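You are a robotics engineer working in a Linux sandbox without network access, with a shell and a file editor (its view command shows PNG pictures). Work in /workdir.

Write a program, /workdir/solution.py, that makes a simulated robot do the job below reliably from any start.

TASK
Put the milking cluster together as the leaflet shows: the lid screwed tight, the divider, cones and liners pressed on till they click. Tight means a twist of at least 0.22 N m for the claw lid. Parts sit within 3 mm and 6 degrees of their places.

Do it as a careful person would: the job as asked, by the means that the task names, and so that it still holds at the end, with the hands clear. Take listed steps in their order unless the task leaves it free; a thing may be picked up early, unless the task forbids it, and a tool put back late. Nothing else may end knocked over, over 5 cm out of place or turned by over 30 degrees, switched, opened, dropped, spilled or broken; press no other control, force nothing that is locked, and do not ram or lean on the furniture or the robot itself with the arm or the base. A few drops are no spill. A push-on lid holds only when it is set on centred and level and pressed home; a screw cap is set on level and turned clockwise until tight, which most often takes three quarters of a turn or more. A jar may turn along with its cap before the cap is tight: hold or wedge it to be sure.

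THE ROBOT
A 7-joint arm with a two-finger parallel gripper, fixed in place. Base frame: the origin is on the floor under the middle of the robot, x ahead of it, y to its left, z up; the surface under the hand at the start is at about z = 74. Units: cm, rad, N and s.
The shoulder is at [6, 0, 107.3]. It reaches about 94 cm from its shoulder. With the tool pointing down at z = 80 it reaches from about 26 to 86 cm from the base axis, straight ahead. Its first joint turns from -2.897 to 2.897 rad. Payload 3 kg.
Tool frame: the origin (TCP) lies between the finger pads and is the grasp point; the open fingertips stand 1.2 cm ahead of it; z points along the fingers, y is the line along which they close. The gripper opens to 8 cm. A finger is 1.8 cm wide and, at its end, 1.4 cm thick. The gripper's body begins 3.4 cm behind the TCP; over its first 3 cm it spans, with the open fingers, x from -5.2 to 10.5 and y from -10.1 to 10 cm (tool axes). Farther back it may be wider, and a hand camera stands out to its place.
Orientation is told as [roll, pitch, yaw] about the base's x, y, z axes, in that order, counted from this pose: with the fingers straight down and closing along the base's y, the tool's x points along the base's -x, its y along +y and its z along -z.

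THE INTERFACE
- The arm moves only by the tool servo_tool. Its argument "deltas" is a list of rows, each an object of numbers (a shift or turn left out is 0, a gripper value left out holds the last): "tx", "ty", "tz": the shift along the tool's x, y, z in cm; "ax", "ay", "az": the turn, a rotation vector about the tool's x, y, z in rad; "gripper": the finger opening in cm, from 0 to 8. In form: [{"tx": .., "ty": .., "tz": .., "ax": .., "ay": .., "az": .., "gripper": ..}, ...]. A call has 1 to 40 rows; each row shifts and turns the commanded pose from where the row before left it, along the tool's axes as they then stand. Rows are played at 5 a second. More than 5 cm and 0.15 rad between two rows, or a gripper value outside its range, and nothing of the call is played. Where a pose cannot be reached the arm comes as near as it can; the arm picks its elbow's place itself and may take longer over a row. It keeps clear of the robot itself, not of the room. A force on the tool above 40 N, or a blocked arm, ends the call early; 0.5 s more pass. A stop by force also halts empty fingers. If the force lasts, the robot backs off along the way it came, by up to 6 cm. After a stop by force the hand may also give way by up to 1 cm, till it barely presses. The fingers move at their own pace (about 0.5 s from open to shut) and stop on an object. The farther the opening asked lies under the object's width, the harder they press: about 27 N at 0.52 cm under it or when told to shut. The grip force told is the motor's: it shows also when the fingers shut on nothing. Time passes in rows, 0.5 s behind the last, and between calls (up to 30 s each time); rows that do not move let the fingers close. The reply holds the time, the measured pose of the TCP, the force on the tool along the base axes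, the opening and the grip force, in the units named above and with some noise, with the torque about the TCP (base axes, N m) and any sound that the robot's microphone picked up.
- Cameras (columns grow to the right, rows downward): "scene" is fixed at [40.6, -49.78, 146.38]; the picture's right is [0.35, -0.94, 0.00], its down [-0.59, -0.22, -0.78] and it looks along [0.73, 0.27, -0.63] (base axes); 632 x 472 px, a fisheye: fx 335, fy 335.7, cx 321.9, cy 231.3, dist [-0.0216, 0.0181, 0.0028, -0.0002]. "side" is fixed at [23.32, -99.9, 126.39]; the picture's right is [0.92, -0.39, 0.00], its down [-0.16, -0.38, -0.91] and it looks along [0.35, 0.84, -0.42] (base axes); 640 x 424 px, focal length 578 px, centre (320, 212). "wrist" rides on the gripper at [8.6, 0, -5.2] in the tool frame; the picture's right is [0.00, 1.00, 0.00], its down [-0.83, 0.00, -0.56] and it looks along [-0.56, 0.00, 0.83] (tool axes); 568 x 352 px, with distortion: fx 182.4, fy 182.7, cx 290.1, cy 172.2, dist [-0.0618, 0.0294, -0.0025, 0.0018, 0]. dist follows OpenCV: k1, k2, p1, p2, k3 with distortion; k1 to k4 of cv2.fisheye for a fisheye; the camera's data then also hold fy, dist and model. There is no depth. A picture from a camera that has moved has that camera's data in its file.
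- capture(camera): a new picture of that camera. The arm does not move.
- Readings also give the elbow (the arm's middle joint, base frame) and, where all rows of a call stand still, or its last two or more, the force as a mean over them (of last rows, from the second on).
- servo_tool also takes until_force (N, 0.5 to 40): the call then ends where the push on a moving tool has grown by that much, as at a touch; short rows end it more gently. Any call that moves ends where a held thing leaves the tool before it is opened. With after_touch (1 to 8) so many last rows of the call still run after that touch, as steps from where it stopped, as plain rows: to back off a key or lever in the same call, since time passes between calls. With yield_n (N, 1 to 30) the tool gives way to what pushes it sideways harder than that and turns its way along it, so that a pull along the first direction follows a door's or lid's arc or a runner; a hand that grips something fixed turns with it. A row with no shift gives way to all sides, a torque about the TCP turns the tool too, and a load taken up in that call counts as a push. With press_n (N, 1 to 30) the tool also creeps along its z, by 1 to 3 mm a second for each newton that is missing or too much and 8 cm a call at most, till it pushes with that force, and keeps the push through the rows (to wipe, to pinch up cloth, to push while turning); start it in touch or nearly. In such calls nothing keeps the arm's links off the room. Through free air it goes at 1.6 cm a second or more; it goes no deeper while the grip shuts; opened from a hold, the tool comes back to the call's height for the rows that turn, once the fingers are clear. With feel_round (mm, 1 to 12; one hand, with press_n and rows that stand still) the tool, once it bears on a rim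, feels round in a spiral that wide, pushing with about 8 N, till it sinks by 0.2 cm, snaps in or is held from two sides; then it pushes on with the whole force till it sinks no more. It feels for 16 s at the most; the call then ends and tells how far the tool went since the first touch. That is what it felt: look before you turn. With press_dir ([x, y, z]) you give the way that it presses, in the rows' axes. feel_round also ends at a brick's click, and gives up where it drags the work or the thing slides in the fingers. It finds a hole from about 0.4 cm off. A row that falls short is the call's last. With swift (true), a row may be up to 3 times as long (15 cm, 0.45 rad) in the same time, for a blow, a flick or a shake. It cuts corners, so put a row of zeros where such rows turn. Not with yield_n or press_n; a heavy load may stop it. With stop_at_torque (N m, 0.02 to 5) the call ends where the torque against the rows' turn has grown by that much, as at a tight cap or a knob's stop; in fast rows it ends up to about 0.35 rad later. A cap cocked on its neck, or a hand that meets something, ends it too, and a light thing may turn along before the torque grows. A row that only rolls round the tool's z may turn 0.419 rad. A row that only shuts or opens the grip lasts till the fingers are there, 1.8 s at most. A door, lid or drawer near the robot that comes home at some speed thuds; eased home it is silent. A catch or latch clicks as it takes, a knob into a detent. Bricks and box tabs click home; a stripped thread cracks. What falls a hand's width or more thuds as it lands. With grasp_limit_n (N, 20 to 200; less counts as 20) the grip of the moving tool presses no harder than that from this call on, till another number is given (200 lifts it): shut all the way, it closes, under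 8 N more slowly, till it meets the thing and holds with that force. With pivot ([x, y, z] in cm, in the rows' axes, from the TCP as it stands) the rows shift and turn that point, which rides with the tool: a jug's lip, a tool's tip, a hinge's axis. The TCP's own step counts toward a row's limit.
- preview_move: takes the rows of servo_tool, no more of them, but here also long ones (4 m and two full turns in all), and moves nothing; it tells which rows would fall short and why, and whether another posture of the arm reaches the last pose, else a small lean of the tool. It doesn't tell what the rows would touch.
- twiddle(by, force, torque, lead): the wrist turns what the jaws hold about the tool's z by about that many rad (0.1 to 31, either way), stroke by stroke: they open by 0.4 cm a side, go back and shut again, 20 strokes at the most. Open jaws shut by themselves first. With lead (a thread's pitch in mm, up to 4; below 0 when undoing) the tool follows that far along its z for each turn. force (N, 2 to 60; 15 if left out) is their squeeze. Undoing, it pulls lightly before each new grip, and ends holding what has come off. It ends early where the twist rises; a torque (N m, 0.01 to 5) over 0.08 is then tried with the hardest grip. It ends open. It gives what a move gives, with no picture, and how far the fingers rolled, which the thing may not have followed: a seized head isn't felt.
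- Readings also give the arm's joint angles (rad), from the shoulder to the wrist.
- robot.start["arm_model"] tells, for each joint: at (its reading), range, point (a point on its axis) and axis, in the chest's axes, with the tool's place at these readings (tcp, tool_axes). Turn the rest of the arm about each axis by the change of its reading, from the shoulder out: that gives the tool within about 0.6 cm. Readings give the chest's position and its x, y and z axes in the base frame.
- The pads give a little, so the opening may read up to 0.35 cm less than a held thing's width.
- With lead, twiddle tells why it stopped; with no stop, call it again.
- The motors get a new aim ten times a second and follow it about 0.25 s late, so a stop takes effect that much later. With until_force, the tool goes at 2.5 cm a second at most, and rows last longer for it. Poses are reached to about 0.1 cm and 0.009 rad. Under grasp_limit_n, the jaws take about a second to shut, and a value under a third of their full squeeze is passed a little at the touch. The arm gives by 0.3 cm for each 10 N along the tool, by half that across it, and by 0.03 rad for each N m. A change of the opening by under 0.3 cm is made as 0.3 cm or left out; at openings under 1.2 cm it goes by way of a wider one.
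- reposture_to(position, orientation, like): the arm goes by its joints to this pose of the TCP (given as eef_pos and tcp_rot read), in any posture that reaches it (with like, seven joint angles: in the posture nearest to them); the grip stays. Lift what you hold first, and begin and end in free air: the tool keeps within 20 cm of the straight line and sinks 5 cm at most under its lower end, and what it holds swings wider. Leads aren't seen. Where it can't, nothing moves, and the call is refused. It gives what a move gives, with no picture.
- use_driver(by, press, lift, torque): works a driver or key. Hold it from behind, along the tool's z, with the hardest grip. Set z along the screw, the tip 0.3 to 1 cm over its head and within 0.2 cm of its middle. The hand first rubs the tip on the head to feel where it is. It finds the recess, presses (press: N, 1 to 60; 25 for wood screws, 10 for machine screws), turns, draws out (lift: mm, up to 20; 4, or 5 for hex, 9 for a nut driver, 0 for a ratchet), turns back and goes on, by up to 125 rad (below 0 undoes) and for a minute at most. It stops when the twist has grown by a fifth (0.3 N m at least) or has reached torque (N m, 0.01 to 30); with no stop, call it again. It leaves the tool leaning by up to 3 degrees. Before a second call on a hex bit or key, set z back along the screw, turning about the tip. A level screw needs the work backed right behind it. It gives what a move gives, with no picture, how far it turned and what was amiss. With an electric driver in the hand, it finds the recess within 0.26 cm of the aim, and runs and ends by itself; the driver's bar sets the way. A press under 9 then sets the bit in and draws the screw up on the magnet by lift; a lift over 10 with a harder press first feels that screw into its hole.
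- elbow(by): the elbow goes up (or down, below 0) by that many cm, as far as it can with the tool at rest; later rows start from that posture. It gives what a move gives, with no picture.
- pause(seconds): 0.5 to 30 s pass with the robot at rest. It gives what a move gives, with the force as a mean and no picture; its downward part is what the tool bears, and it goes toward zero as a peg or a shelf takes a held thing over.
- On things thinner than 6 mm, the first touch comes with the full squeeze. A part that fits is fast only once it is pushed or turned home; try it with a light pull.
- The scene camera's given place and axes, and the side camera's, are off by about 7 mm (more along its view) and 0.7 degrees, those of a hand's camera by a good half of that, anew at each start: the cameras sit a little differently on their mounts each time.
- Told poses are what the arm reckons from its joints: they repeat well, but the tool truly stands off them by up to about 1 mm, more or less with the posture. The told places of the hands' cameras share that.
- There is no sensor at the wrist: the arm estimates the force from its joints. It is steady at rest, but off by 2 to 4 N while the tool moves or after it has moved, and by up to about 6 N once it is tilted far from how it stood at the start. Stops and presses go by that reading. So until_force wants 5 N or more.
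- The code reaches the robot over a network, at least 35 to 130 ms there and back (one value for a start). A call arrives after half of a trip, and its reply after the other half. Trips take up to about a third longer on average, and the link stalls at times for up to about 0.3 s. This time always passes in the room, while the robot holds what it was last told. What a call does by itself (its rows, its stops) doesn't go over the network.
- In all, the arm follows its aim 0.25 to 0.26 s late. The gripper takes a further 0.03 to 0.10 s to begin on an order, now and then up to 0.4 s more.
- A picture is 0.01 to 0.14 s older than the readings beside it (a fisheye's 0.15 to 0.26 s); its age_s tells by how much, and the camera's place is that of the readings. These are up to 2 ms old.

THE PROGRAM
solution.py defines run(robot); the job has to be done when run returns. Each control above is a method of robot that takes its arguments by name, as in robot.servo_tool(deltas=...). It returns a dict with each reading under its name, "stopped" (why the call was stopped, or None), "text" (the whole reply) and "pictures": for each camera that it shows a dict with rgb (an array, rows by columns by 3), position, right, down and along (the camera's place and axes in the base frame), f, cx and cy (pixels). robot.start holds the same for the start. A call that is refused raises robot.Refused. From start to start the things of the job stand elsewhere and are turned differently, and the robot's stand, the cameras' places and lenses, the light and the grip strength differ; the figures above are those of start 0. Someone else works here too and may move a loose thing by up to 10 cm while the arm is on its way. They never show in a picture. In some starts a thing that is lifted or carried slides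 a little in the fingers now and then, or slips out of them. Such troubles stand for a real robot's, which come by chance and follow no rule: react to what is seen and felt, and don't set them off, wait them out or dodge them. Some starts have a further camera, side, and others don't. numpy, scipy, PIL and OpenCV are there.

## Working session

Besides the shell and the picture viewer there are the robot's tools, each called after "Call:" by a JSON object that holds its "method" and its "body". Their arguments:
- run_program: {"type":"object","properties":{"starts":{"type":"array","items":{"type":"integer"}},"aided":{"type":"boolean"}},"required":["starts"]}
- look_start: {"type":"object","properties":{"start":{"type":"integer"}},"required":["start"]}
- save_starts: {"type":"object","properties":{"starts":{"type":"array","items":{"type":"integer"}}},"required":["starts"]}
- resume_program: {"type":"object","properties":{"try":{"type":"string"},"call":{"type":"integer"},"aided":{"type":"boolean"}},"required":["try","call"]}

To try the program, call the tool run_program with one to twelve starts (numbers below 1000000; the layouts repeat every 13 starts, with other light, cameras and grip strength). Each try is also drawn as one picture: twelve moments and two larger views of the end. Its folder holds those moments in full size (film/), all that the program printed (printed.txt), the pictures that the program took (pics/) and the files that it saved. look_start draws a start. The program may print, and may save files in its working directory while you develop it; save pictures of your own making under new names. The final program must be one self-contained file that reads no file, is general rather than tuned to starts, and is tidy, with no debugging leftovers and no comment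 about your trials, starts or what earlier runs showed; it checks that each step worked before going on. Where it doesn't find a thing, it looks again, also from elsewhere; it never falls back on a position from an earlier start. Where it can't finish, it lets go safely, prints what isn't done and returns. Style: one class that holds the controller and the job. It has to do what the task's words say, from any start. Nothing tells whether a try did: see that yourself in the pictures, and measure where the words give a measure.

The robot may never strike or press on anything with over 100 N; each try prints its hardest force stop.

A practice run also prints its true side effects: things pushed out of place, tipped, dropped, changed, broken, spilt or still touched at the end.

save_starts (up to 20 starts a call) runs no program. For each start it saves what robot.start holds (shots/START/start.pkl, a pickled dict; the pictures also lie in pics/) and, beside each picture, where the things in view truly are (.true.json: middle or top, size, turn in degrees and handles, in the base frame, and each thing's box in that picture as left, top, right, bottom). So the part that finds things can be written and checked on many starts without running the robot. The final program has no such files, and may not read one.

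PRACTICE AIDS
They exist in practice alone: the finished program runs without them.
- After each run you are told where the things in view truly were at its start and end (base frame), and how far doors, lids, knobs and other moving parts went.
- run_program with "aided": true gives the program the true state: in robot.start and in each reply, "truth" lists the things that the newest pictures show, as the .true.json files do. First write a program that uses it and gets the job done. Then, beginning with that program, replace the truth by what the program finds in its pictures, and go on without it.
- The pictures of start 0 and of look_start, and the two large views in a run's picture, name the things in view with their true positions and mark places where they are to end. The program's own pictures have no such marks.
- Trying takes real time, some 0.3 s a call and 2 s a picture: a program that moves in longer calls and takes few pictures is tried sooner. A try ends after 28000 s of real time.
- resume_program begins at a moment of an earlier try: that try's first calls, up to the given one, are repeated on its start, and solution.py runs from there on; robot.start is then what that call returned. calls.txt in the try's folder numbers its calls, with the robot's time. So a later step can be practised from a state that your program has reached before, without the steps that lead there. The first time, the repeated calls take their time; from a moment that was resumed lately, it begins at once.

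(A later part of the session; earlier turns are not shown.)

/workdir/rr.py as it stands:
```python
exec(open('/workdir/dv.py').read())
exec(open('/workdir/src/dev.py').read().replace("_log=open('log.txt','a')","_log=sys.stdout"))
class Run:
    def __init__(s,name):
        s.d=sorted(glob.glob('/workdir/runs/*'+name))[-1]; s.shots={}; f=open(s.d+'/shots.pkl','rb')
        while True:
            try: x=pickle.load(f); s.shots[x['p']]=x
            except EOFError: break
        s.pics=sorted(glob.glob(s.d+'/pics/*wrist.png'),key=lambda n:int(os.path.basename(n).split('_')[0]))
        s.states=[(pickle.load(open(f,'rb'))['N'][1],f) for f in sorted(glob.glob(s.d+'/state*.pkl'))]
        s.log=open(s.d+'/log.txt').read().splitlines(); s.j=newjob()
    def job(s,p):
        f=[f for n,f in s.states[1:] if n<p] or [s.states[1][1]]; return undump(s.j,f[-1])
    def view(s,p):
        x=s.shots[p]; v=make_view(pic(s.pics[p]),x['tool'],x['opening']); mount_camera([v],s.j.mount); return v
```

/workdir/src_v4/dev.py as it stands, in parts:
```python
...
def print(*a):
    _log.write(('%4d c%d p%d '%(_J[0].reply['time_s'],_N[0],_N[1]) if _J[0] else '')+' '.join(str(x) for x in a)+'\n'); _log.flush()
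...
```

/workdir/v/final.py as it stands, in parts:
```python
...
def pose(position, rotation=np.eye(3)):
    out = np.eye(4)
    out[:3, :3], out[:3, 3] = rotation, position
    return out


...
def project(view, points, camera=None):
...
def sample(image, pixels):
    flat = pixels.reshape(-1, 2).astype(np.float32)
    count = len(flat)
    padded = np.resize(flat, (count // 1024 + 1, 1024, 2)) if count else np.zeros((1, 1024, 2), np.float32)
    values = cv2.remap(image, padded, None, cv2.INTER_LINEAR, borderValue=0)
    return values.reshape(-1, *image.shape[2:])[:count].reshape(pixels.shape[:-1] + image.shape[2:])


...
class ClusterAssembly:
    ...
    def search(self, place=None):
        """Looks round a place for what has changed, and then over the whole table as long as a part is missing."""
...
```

View /workdir/runs/041_start115/film.png

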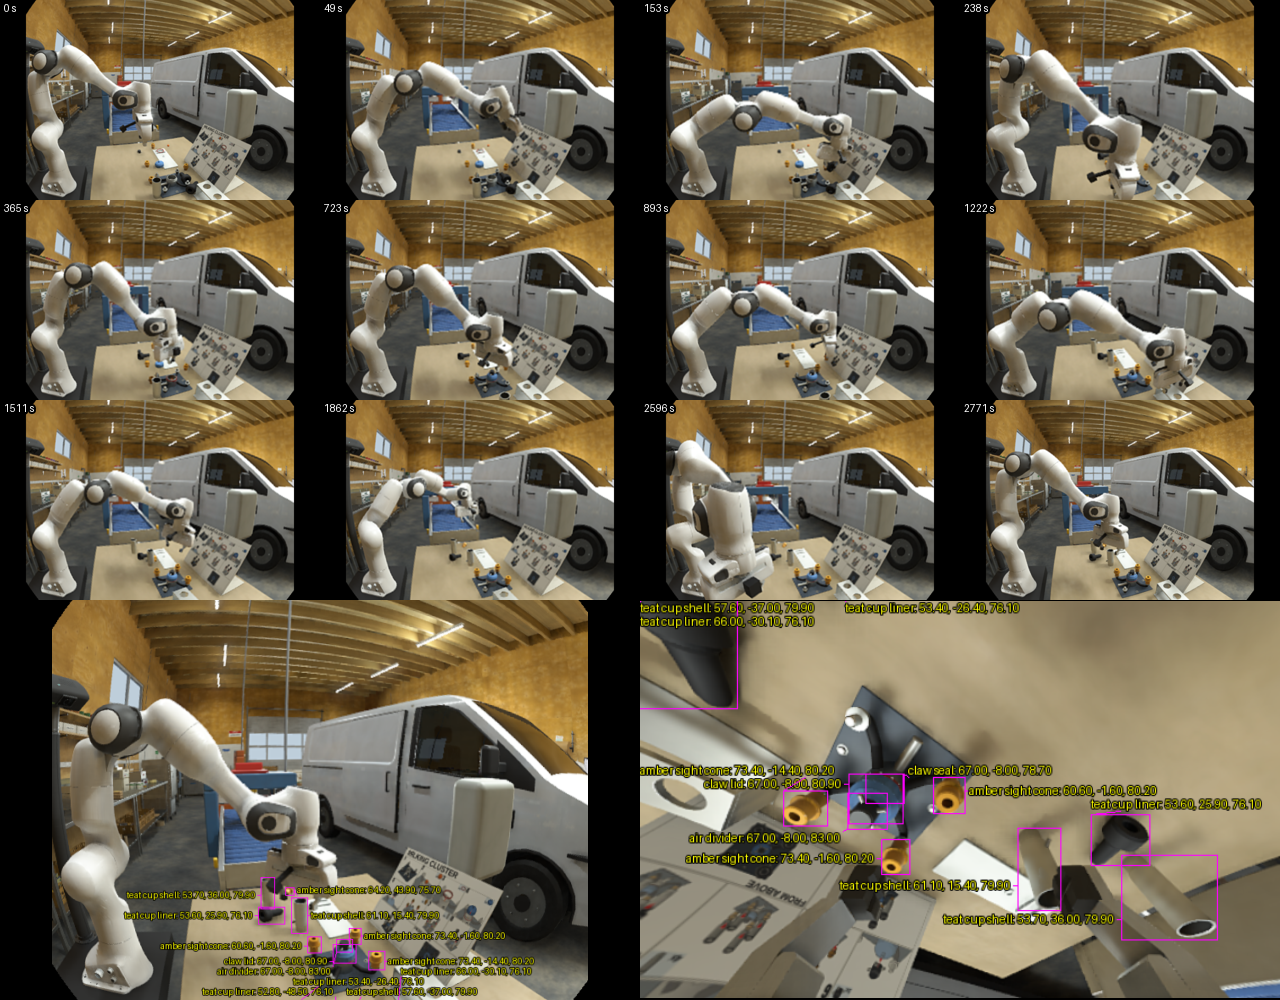

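```bash
cd /workdir; grep -v "push\|shut\|on seat" runs/041_start115/log.txt | awk '$1>1576 && $1<1800' | cut -c1-200 | head -30; cat pv.py; python pv.py 041_start115 146 149 150 151
```

```text
1583 c1045 p139   track cone [65.84 19.9  75.69] t75 y79 e0.79 c0.94 m0.89 shift 0.08 turn 0.2 | true-est [ 0.06 -0.    0.01] tilt 75 yaw -171
1590 c1051 p140   track cone [65.83 19.97 75.69] t75 y79 e0.80 c0.78 m0.89 shift 0.07 turn 0.2 | true-est [ 0.07 -0.07  0.01] tilt 75 yaw -171
1604 c1062 p140   gripped p [66.22, 21.91, 76.38] F [-0.4, 1.4, -0.3] g 2.58/35.3  
1607 c1063 p140   lifted [0. 0. 8.] p [66.22, 21.93, 84.34] F [-1.7, 0.9, -0.5] g 2.58/35.4  
1615 c1069 p141   hold cone e0.52 [0.12 0.04 0.05] across 0.13 2.0 | true-est [-0.03 -0.06 -0.18] tilt 2 yaw -14
1632 c1081 p143   set down cone [63.48 27.29 76.15] t0 y-150 e0.78 c0.99 m0.89 | true-est [ 0.02  0.01 -0.05] tilt 0 yaw -14
1632 c1081 p143 plan cone [63.48 27.29 76.15] t0 y-150 e0.78 c0.99 m0.89 seat cost 0.1 w2.7 d0.4 lean-8 tilt8 []
1637 c1085 p144   track cone [63.48 27.38 76.15] t0 y-150 e0.81 c0.98 m0.89 shift 0.09 turn -0.0 | true-est [ 0.02 -0.08 -0.05] tilt 0 yaw -14
1642 c1090 p145   track cone [63.5  27.41 76.15] t0 y-150 e0.66 c0.92 m0.89 shift 0.03 turn 0.0 | true-est [ 0.   -0.11 -0.05] tilt 0 yaw -14
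1654 c1098 p145   gripped p [63.57, 27.41, 78.05] F [-2.1, -0.2, -1.0] g 2.58/35.4  
1656 c1099 p145 TROUBLE the cone slipped out [63.64 27.41 74.  ] p [63.64, 27.41, 86.0] F [0.2, 1.7, -1.4] g 0.0/27.8 stopped in row 8: the held thing left the tool; the commanded pose is   
1673 c1113 p148   found cone [64.11 43.85 75.69] t75 y46 e0.74 c0.88 m1.08
1690 c1123 p150   confirm cone [64.1  43.88 75.69] t75 y46 e0.76 c0.89 m0.89 | true-est [0.1  0.02 0.01] tilt 75 yaw -74 [(75, 0.89), (0, 0.55), (75, 0.89), (105, 0.7), (180, 0.55)]
1690 c1123 p150 plan cone [64.1  43.88 75.69] t75 y46 e0.76 c0.89 m0.89 spare cost 7.3 w2.7 d0.7 lean-64 tilt14 []
1704 c1130 p151   track cone [64.06 43.74 75.69] t75 y47 e0.76 c0.98 m0.89 shift 0.15 turn 0.5 | true-est [0.14 0.16 0.01] tilt 75 yaw -74
1706 c1131 p151 TROUBLE the hand did not get to its place [65.15 45.77 80.14] p [65.39, 46.86, 84.14] F [-0.7, -0.4, 2.7] g 4.71/0.0 stopped in row 2: the force on the tool changed by as much as was a
1728 c1147 p154 plan cone [64.12 43.84 75.69] t75 y47 e0.74 c0.92 m0.89 spare cost 7.4 w2.7 d0.7 lean-64 tilt14 []
1739 c1153 p155   track cone [64.04 43.75 75.69] t75 y46 e0.69 c0.98 m0.89 shift 0.12 turn -0.8 | true-est [0.16 0.15 0.01] tilt 75 yaw -74
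1740 c1154 p155 TROUBLE the hand did not get to its place [65.13 45.78 80.14] p [65.28, 46.93, 84.15] F [-1.2, 2.7, 1.6] g 4.71/0.1 stopped in row 2: the force on the tool changed by as much as was as
1774 c1180 p160   confirm cone [64.12 43.87 75.69] t75 y46 e0.74 c0.90 m0.88 | true-est [0.08 0.03 0.01] tilt 75 yaw -74 [(75, 0.88), (0, 0.52), (75, 0.87), (105, 0.71), (180, 0.56)]
1774 c1180 p160 plan cone [64.12 43.87 75.69] t75 y46 e0.74 c0.90 m0.88 spare cost 8.1 w2.7 d0.7 lean-64 tilt14 []
1789 c1187 p161   track cone [64.06 43.75 75.69] t75 y46 e0.69 c0.98 m0.88 shift 0.14 turn 0.1 | true-est [0.14 0.15 0.01] tilt 75 yaw -74
1791 c1188 p161 TROUBLE the hand did not get to its place [65.14 45.78 80.14] p [65.32, 46.96, 84.05] F [-0.8, 1.2, -1.8] g 4.71/0.1 stopped in row 2: the force on the tool changed by as much as was a
import sys,glob,cv2,numpy as np,os
r=sorted(glob.glob('/workdir/runs/*'+sys.argv[1]+'*'))[-1]; f=sorted(glob.glob(r+'/pics/*wrist.png'),key=lambda s:int(os.path.basename(s).split('_')[0]))
crop=os.environ.get('CROP'); ims=[]
for i in map(int,sys.argv[2:]):
    im=cv2.imread(f[i])
    if crop: im=cv2.resize(im[60:290,175:405],None,fx=float(crop),fy=float(crop),interpolation=cv2.INTER_CUBIC)
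    cv2.putText(im,str(i),(4,18),0,.6,(0,0,255),2); ims.append(im)
c=int(os.environ.get('COLS',3)); h,w=ims[0].shape[:2]; M=np.zeros((h*((len(ims)+c-1)//c),w*c,3),np.uint8)
for i,im in enumerate(ims): M[i//c*h:i//c*h+h,i%c*w:i%c*w+w]=im
cv2.imwrite('/workdir/v/a.png',M)
```

View /workdir/v/a.png

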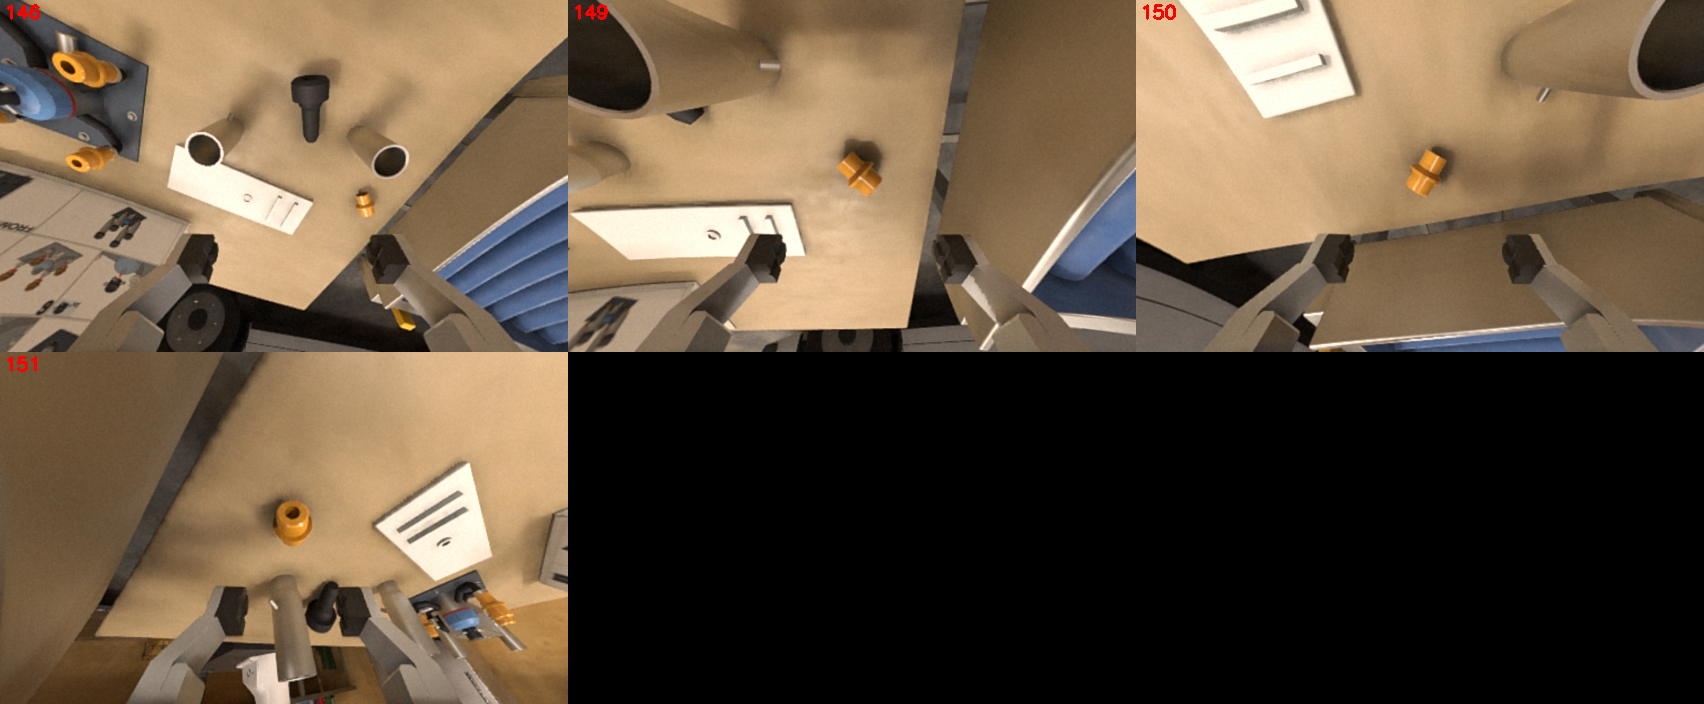

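```bash
cd /workdir; ls shots | paste -sd' '; python - <<'EOF'
import cv2,glob,numpy as np
ims=[]
for s in range(13):
    f=glob.glob(f'shots/{s}/pics/*scene.png')
    if f:
        im=cv2.resize(cv2.imread(f[0]),(379,283),interpolation=cv2.INTER_AREA); cv2.putText(im,str(s),(4,18),0,.6,(0,0,255),2); ims.append(im)
for r in ('041_start115','039_start102'):
    f=sorted(glob.glob(f'runs/{r}/pics/*scene.png'))
    if f: ims.append(cv2.resize(cv2.imread(f[0]),(379,283),interpolation=cv2.INTER_AREA))
M=np.zeros((283*3,379*5,3),np.uint8)
for i,im in enumerate(ims): M[i//5*283:i//5*283+283,i%5*379:i%5*379+379]=im
cv2.imwrite('v/a.png',M)
EOF
```

```text
0 1 10 11 12 2 3 4 5 6 7 8 9
```

View /workdir/v/a.png

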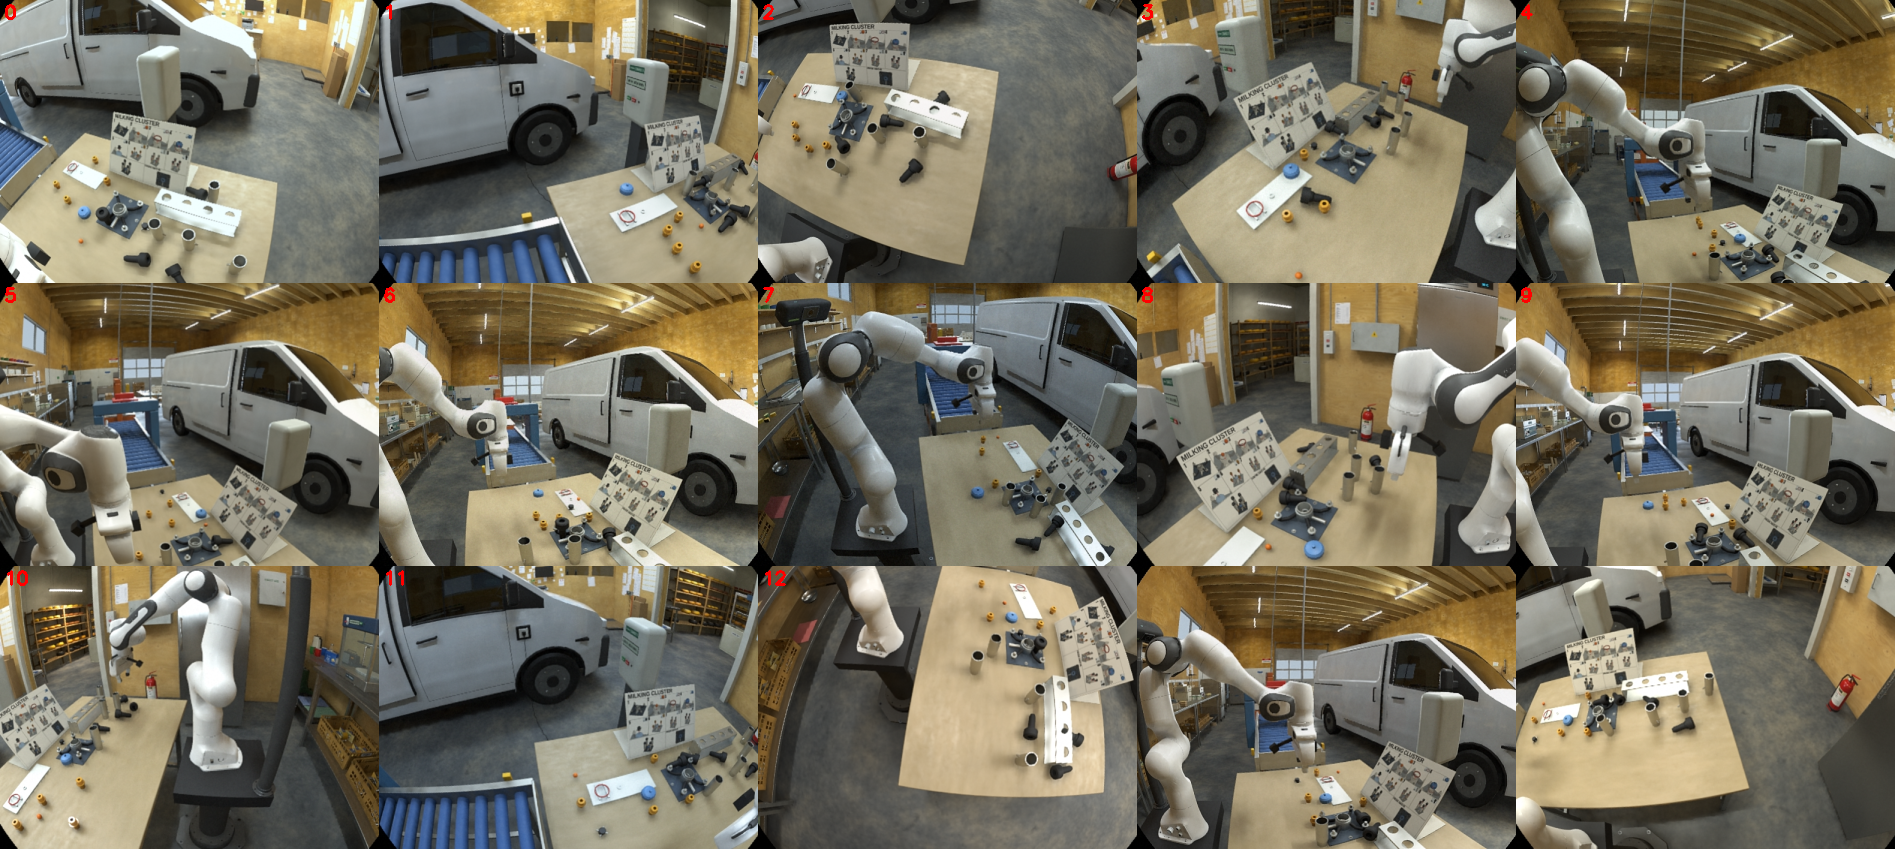

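```bash
cd /workdir; cat > t19.py <<'EOF'
exec(open('rr.py').read())
rows=[]
for name in ('041_start115','041_start119','041_start114','040_start112'):
    R=Run(name); j=R.job(20); c=j.claw.pose[:3,3]
    xs,ys=np.arange(112,20,-0.33),c[1]+np.arange(75,-75,-0.33)
    P=np.stack([*np.meshgrid(xs,ys,indexing='ij'),np.full((len(xs),len(ys)),74.)],-1)
    best=np.full(P.shape[:2],1e9); im=np.zeros(P.shape)
    for p in range(1,19):
        v=R.view(p); px=project(v,P); ok=(sample(v.free,px)>0.99)&(((P-v.camera[:3,3])@v.camera[:3,2])>8)
        d=np.linalg.norm(P-v.camera[:3,3],axis=-1); take=ok&(d<best); best[take]=d[take]; im[take]=sample(v.rgb,px)[take]
    im=np.ascontiguousarray(im[...,::-1].astype(np.uint8))
    for y in (60,-60): k=int((75-y)/0.33); im[::4,k]=(0,0,255)
    for x in (30,100): k=int((112-x)/0.33); im[k,::4]=(0,0,255)
    cv2.putText(im,'%s y%.0f'%(name,c[1]),(4,18),0,.6,(0,0,255),2); rows.append(im)
cv2.imwrite('v/a.png',np.vstack([np.hstack(rows[:2]),np.hstack(rows[2:])]))
EOF
python t19.py 2>&1 | tail -3
```

```text
(no output)
```

View /workdir/v/a.png

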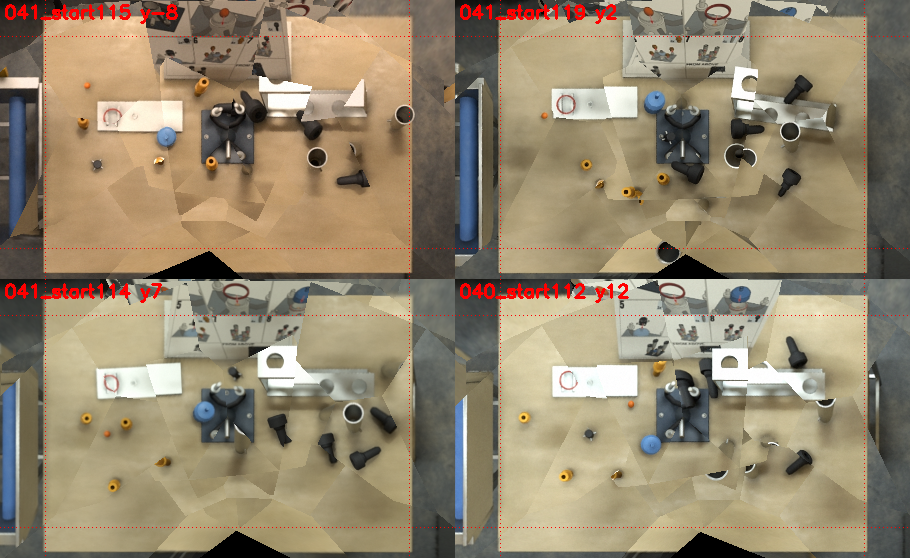

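```bash
cd /workdir; cat > t20.py <<'EOF'
exec(open('rr.py').read())
from scipy.optimize import least_squares
R=Run('041_start115'); j=R.job(146)
obs=[(149,(472,270)),(149,(562,145)),(146,(440,270)),(146,(565,180)),(150,(190,345)),(150,(500,318))]
V={p:R.view(p) for p in (146,149,150)}
def f(x): return np.concatenate([project(V[p],np.array([[x[2+i],x[0],x[1]]]))[0]-px for i,(p,px) in enumerate(obs)])
s=least_squares(f,[55,88,70,55,70,55,80,60]); print(s.x,s.fun.round(0), j.claw.pose[:3,3])
EOF
python t20.py 2>&1 | tail -3; grep -v "push\|shut\|on seat" runs/041_start118/log.txt | awk '$1>1370 && $1<2705' | cut -c1-175 | head -64
```

```text
[54.93 85.8  65.95 57.99 65.01 46.62 76.65 49.89] [-3. -2.  2.  2. -2. -3. -1. -2. -0. -1.  0.  1.] [66.96 -8.01 74.  ]
1374 c1027 p121   gripped p [57.43, -42.26, 84.25] F [0.5, 0.9, -2.4] g 4.3/39.5  
1377 c1028 p121   lifted [0. 0. 8.] p [57.36, -42.28, 92.23] F [-0.4, -0.3, -3.6] g 4.3/39.3  
1378 c1030 p121   HEARD thud
1379 c1030 p121 TROUBLE the shell slipped out [ 61.64 -29.99  74.  ] p [61.64, -29.99, 100.83] F [0.3, 2.5, -0.6] g 0.0/24.9 the held thing left the tool; the commanded pose i
1395 c1044 p124   found shell [ 71.5  -37.11  76.14] t96 y-3 e0.58 c0.58 m0.80 n20
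1418 c1054 p126   confirm shell [ 71.4  -36.85  76.39] t95 y178 e0.58 c0.58 m0.59 n2 | true-est [0.29 0.59 0.8 ] tilt 87 yaw -121 [(95, 0.59), (0, 0.28), (90, 0.51), (180, 0.2
1418 c1054 p126   found shell [ 78.02 -26.92  76.75] t86 y-94 e0.56 c0.56 m0.78 n9
1438 c1061 p128   confirm shell [ 77.77 -26.69  77.48] t70 y-114 e0.57 c0.57 m0.60 n7 | true-est [-5.9  -9.6  -1.21] tilt 87 yaw -121 [(70, 0.6), (0, 0.3), (90, 0.54), (180, 0
1519 c1123 p145   found shell [ 75.6  -46.79  76.13] t90 y111 e0.46 c0.46 m0.65 n9
1555 c1135 p147   confirm shell [ 75.44 -46.7   76.14] t90 y-20 e0.24 c0.24 m0.31 n0 | true-est [-4.29 10.49  0.69] tilt 87 yaw -121 [(89, 0.01), (0, 0.31), (90, 0.31), (180, 
1555 c1135 p147   found shell [ 75.89 -26.6   75.93] t89 y-108 e0.43 c0.43 m0.63 n15
1588 c1146 p149   confirm shell [ 76.1  -28.43  79.9 ] t0 y-36 e0.28 c0.28 m0.40 n3 | true-est [-4.95 -7.75 -3.2 ] tilt 87 yaw -121 [(95, 0.01), (0, 0.4), (91, 0.33), (180, 0.
1588 c1146 p149   found shell [ 78.4  -26.91  76.59] t90 y103 e0.36 c0.36 m0.54 n0
1619 c1155 p151   confirm shell [ 78.5  -27.33  76.14] t90 y75 e0.41 c0.41 m0.48 n2 | true-est [-7.06 -9.18  0.03] tilt 87 yaw -121 [(90, 0.48), (0, 0.29), (90, 0.46), (180, 0
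1693 c1218 p168   found shell [ 71.31 -36.91  76.13] t90 y112 e0.66 c0.66 m0.85 n56
1729 c1228 p170   confirm shell [ 71.4  -36.85  76.27] t86 y108 e0.71 c0.71 m0.77 n18 | true-est [0.04 0.   0.03] tilt 87 yaw -121 [(86, 0.77), (0, 0.3), (90, 0.6), (180, 0.24
1755 c1243 p173   inspect shell [60.45 -1.51 86.44] t0 y178 e0.79 c0.79 m1.15 n19 [-0.1   0.11  0.04] | true-est [ 0.1  -0.11 -0.05] tilt 0 yaw -89
1775 c1259 p176   inspect shell [60.49 -1.52 86.42] t0 y180 e0.85 c0.85 m1.15 n38 [-0.06  0.1   0.02] | true-est [ 0.06 -0.08 -0.02] tilt 0 yaw -89
1792 c1273 p179   inspect shell [73.27 -1.56 86.35] t0 y175 e0.82 c0.82 m1.12 n30 [-0.07  0.07 -0.05] | true-est [-0.02 -0.09  0.05] tilt 0 yaw -91
1812 c1289 p182   inspect shell [73.27 -1.57 86.36] t0 y177 e0.78 c0.78 m1.12 n55 [-0.07  0.05 -0.04] | true-est [-0.02 -0.06  0.04] tilt 0 yaw -91
1822 c1299 p185   inspect shell [ 73.3  -14.35  86.44] t0 y175 e0.81 c0.81 m1.05 n24 [-0.04  0.07  0.04] | true-est [ 0.15 -0.1  -0.04] tilt 0 yaw -90
1841 c1315 p188   inspect shell [ 73.35 -14.35  86.37] t0 y177 e0.72 c0.72 m1.05 n42 [ 0.01  0.07 -0.03] | true-est [ 0.1  -0.07  0.03] tilt 0 yaw -90
1862 c1330 p188   lowered 0.02 p [73.35, -14.44, 90.82] F [-2.1, 1.2, 7.7] g 4.16/38.7   
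1879 c1344 p191   inspect shell [ 73.27 -14.37  86.44] t0 y-178 e0.85 c0.85 m1.05 n35 [-0.07  0.06  0.04] | true-est [ 0.08 -0.01 -0.04] tilt 0 yaw -88
1879 c1344 p191 plan shell [ 71.4  -36.85  76.27] t86 y108 e0.71 c0.71 m0.77 n18 spare cost 4.9 w4.3 d0.0 lean-88 tilt4 ['rack']
1879 c1344 p191 clear rack [ 78.62 -37.03  77.98] t0 y-1 e0.67 c0.67 m0.83
1879 c1344 p191 rack [ 78.62 -37.03  74.  ] [ 63.62 -36.81  74.  ]
1895 c1352 p191   gripped p [78.68, -34.53, 82.1] F [0.2, 0.9, -1.2] g 6.99/38.8  
1905 c1355 p191   slid p [63.64, -34.14, 82.48] F [-1.8, 3.6, -7.7] g 6.99/39.0  
1927 c1372 p194   forget shell [ 70.87 -37.27  76.59] t90 y111 e0.02 c0.02 m0.77 n18
1927 c1372 p194   found shell [ 66.51 -27.34  76.59] t90 y-125 e0.49 c0.49 m0.71 n3
1941 c1376 p195   confirm shell [ 66.33 -26.01  76.89] t90 y-62 e0.48 c0.48 m0.55 n2 | true-est [ 6.2  11.62  9.99] tilt 0 yaw -88 [(90, 0.43), (0, 0.29), (90, 0.55), (180, 0.
1941 c1376 p195   found shell [ 66.64 -44.93  77.05] t90 y67 e0.44 c0.44 m0.65 n1
1963 c1383 p196   confirm shell [ 65.76 -45.2   77.5 ] t90 y67 e0.39 c0.39 m0.46 n0 | true-est [-10.87   6.7   -1.18] tilt 90 yaw 21 [(90, 0.46), (0, 0.27), (90, 0.41), (180, 
2044 c1445 p213   found shell [ 55.46 -38.37  76.2 ] t90 y-119 e0.77 c0.77 m0.99 n14
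2077 c1456 p215   confirm shell [ 55.49 -38.4   76.13] t90 y107 e0.78 c0.78 m0.89 n13 | true-est [-0.42 -0.12 -0.88] tilt 90 yaw 21 [(90, 0.88), (0, 0.32), (90, 0.89), (180, 0
2077 c1456 p215 plan shell [ 55.49 -38.4   76.13] t90 y107 e0.78 c0.78 m0.89 n13 spare cost 4.4 w4.3 d0.0 lean64 tilt27 ['rack']
2077 c1456 p215 clear rack [ 63.56 -36.52  77.98] t0 y-1 e0.71 c0.71 m0.83
2077 c1456 p215 rack [ 63.56 -36.52  74.  ] [ 54.5  -39.36  74.  ]
2100 c1463 p215   gripped p [63.56, -36.5, 82.05] F [6.2, 0.8, -1.1] g 6.99/38.5  
2108 c1466 p215   slid p [54.62, -39.44, 82.06] F [-0.1, 2.6, -14.0] g 6.99/38.1  
2128 c1482 p218 plan shell [ 55.49 -38.4   76.13] t90 y107 e0.78 c0.78 m0.89 n13 spare cost 4.4 w4.3 d0.0 lean-72 tilt18 ['rack']
2128 c1482 p218 clear rack [ 54.58 -39.45  77.98] t0 y-1 e0.65 c0.65 m0.83
2128 c1482 p218 clear liner [ 47.09 -55.11  76.13] t77 y-51 e0.88 c0.96 m1.25
2128 c1482 p218 plan liner [ 47.09 -55.11  76.13] t77 y-51 e0.88 c0.96 m1.25 spare cost 0.9 w5.4 d0.7 lean-72 tilt20 []
2141 c1486 p219   track liner [ 47.11 -55.12  76.13] t77 y-51 e0.83 c0.99 m1.25 shift 0.03 turn 0.4 | true-est [-0.01  0.02 -0.03] tilt 77 yaw -92
2148 c1492 p220   track liner [ 47.12 -55.13  76.13] t77 y-51 e0.79 c0.99 m1.25 shift 0.01 turn -0.2 | true-est [-0.02  0.03 -0.03] tilt 77 yaw -92
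2159 c1500 p220   gripped p [44.73, -52.6, 77.57] F [-0.3, 0.7, -2.8] g 3.52/36.9  
2161 c1501 p220   lifted [0. 0. 8.] p [44.74, -52.56, 85.49] F [-0.8, -0.8, -2.7] g 3.52/36.7  
2171 c1507 p221   hold liner e0.85 [ 0.16 -0.07  0.58] across 0.59 3.5 | true-est [ 0.01  0.01 -0.08] tilt 78 yaw 63
2171 c1507 p221   SLID
2183 c1516 p223   set down liner [59.86 21.68 76.13] t77 y22 e0.85 c0.99 m1.25 | true-est [ 0.04  0.02 -0.03] tilt 77 yaw 64
2183 c1516 p223 plan shell [ 55.49 -38.4   76.13] t90 y107 e0.78 c0.78 m0.89 n13 spare cost 4.5 w4.3 d0.0 lean-72 tilt18 ['rack']
2183 c1516 p223 clear rack [ 54.58 -39.45  77.98] t0 y-1 e0.65 c0.65 m0.83
2183 c1516 p223 rack [ 54.58 -39.45  74.  ] [ 39.59 -39.27  74.  ]
2202 c1526 p223   gripped p [54.57, -39.49, 82.1] F [-4.5, 2.9, 2.6] g 6.99/38.8  
2211 c1529 p223   slid p [39.6, -39.18, 82.13] F [-1.2, 0.0, -14.0] g 6.99/39.1  
2229 c1543 p226   forget shell [ 55.49 -38.4   76.13] t90 y107 e0.00 c0.00 m0.89 n13
2240 c1552 p228   confirm shell [ 60.01 -13.21  76.14] t90 y-101 e0.50 c0.50 m0.62 n14 | true-est [ 0.11 11.61  9.72] tilt 0 yaw -89 [(15, 0.3), (0, 0.37), (90, 0.62), (180, 0
2240 c1552 p228   found shell [ 43.14 -28.89  77.73] t84 y60 e0.60 c0.60 m0.80 n4
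2260 c1560 p230   confirm shell [ 42.36 -28.65  76.14] t90 y-104 e0.34 c0.34 m0.42 n2 | true-est [ -9.61 -10.85  -0.87] tilt 90 yaw -1 [(90, 0.37), (0, 0.25), (90, 0.42), (180
2340 c1623 p247   found shell [ 33.01 -39.69  76.  ] t89 y-137 e0.69 c0.69 m0.91 n2
2372 c1633 p249   confirm shell [ 33.08 -39.58  76.13] t90 y-145 e0.79 c0.79 m0.89 n9 | true-est [-0.03  0.08 -0.01] tilt 90 yaw -1 [(90, 0.89), (0, 0.24), (90, 0.88), (180, 0
2372 c1633 p249 plan shell [ 33.08 -39.58  76.13] t90 y-145 e0.79 c0.79 m0.89 n9 spare cost 4.1 w4.3 d0.0 lean48 tilt42 ['rack']
```

```bash
cd /workdir; python - <<'EOF'
import glob,re,collections,numpy as np
D=collections.defaultdict(lambda:([],[]))
for f in sorted(glob.glob('runs/0[34]*/log.txt')):
    if f<'runs/031': continue
    for l in open(f):
        m=re.search(r'confirm (\w+) .* m([\d.]+).*true-est \[(.*?)\]',l)
        if m:
            e=np.linalg.norm([float(x) for x in m[3].split()]); D[m[1]][int(e>1.4)].append(float(m[2]))
for k,(t,fl) in D.items(): print(k,'true',sorted(t)[:12],len(t),'| false',sorted(fl)[::-1][:12],len(fl))
EOF
cat src/drop.py; sed -n 110,152p src/search.py; grep -n "def make_shape" -A32 src/shapes.py | cut -c1-130
```

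```text
cone true [0.0, 0.0, 0.0, 0.0, 0.0, 0.0, 0.0, 0.0, 0.0, 0.0, 0.0, 0.0] 46 | false [0.92, 0.72, 0.57, 0.54, 0.53, 0.49, 0.46, 0.45, 0.43, 0.43, 0.42, 0.42] 49
liner true [0.85, 0.87, 0.87, 0.87, 0.88, 0.89, 0.9, 0.91, 0.91, 0.92, 0.93, 0.93] 27 | false [0.68, 0.66, 0.65, 0.64, 0.63, 0.63, 0.62, 0.62, 0.61, 0.61, 0.6, 0.6] 52
shell true [0.28, 0.59, 0.66, 0.7, 0.77, 0.82, 0.83, 0.83, 0.83, 0.85, 0.86, 0.88] 22 | false [0.62, 0.6, 0.55, 0.48, 0.48, 0.46, 0.46, 0.45, 0.44, 0.44, 0.43, 0.42] 42
lid true [0.78, 0.82, 0.87] 3 | false [] 0
divider true [0.83, 0.88, 0.94, 0.95] 4 | false [0.44, 0.37, 0.32, 0.29, 0.0, 0.0, 0.0] 7
_bring=Logged.bring; _DROPS=[None]
def bring(s,task):
    if _DROPS[0] is None:
        rng=s.rng=np.random.default_rng(int(s.reply['time_s']*10)); _DROPS[0]=list(rng.choice(['ball','seal','lid','divider']+['cone','shell','liner']*2,4,replace=False)); print('DROPS',_DROPS)
    k=s.held.kind; rng=s.rng
    if task.seat is not None and k in _DROPS[0] and (KINDS[k].count==1 or rng.random()<.5 or len(s.free_seats(k))==1):
        _DROPS[0].remove(k); u=rng.random(); pl=s.placings(s.held,[inverse(s.in_hand)],s.width,task)[0]
        if pl and u>.2:
            way=[s.joints,*s.route(pl.above)]; x=min(1,(u-.2)/.65)*(len(way)-1); i=min(int(x),len(way)-2)
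            for q in way[1:i+1]: s.hop(q)
            s.hop(way[i]+(x-i)*(way[i+1]-way[i]))
        print('DROP',k,'u %.2f'%u,s.tool[:3,3]); s.grip(8)
    return _bring(s,task)
Logged.bring=bring

def flipped(thing):
    return thing.pose @ pose(2 * UP * thing.shape.middle[2], turn((np.pi, 0, 0)))


def tilt_of(frame):
    return np.degrees(np.arccos(np.clip(frame[2, 2], -1, 1)))


def yaw_of(frame):
    return np.arctan2(frame[1, 0] - frame[0, 1], frame[0, 0] + frame[1, 1])


def clash(thing, other):
    """Whether two things claim the same space."""
    apart = np.linalg.norm(middle(thing) - middle(other))
    if apart > thing.shape.reach + other.shape.reach:
        return False
    depths = (distance(a.shape, apply(inverse(a.pose) @ b.pose, np.vstack([b.shape.points[::3], b.shape.middle]))).min()
              for a, b in ((thing, other), (other, thing)))
    return (thing.kind == other.kind and apart < 1.8) or min(depths) < -0.8


def judge(lines, table):
    """Notes in the thing how well its fitted outlines lie on edges and enclose the right colour, from 0 to 1."""
    thing = lines[0].thing
    points = np.vstack([line.points for line in lines])
    rim = np.concatenate([line.rim & ~line.nipple for line in lines])
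    agree = np.concatenate([np.minimum(2 * line.clear, 1) * (np.abs(edge_rows(line)[0]) < 0.9) for line in lines])
    thing.edges = agree[rim].sum() / (rim.sum() + (150 if thing.kind in FIXTURES else 4))
    if thing.kind == 'shell':  # seen from above, its sides mirror the table and only the bore stands out
        bore = (points[:, 2] > 11.7) & (np.hypot(points[:, 0], points[:, 1]) < 1.9)
        thing.edges = max(thing.edges, (thing.edges + agree[bore].sum() / (bore.sum() + 2)) / 2)
    thing.tint = thing.edges
    if rim.any() and thing.kind not in (*FIXTURES, 'shell'):
        depth = 0.6 if thing.kind == 'seal' else 2
        inside = np.concatenate([sample(line.view.rgb, line.pixels - depth * line.normals)[line.rim & ~line.nipple]
                                 for line in lines])
        thing.tint = colour_share(inside, KINDS[thing.kind].colour, table).sum() / (len(inside) + 1)
    thing.belief = np.sqrt(thing.edges * thing.tint)
    return thing.belief


68:def make_shape(pieces, spacing=0.6, cell=0.2, drawn=None):
69-    """Edges for fitting to pictures and a grid of signed distances for sight lines and clearances."""
70-    round_ = pieces[0].half is None
71-    everything = [piece_edges(piece, 0.15 if round_ and k else spacing) for k, piece in enumerate(pieces)]
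72-    low, high = np.vstack(everything)[:, :3].min(0), np.vstack(everything)[:, :3].max(0)
73-    origin = low - 6 * cell
74-    grid = np.indices(((high - low) / cell + 14).astype(int)).transpose(1, 2, 3, 0) * cell + origin
75-    field = np.min([piece_distance(piece, grid) for piece in pieces], 0).astype(np.float32)
76-    edges = np.vstack(everything[:drawn])
77-    return Record(field=field, origin=origin, cell=cell, middle=(low + high) / 2, low=low, high=high,
78-                  reach=np.linalg.norm(high - low) / 2, points=edges[:, :3], along=edges[:, 3:6],
79-                  left=edges[:, 6:9], right=edges[:, 9:12], crease=edges[:, 12] > 0, round=round_,
80-                  piece=np.concatenate([np.full(len(rows), k) for k, rows in enumerate(everything[:drawn])]))
81-
82-
83-def distance(shape, points):
84-    """Signed distance from points, given in the shape's frame, to its surface."""
85-    index = (points - shape.origin) / shape.cell
86-    within = np.clip(index, 0, np.array(shape.field.shape) - 1)
87-    value = ndimage.map_coordinates(shape.field, within.reshape(-1, 3).T, order=1).reshape(points.shape[:-1])
88-    beyond = np.linalg.norm(index - within, axis=-1) * shape.cell
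89-    return np.where(beyond > 0, np.sqrt(value ** 2 + beyond * (beyond + 10 * shape.cell)), value)
```

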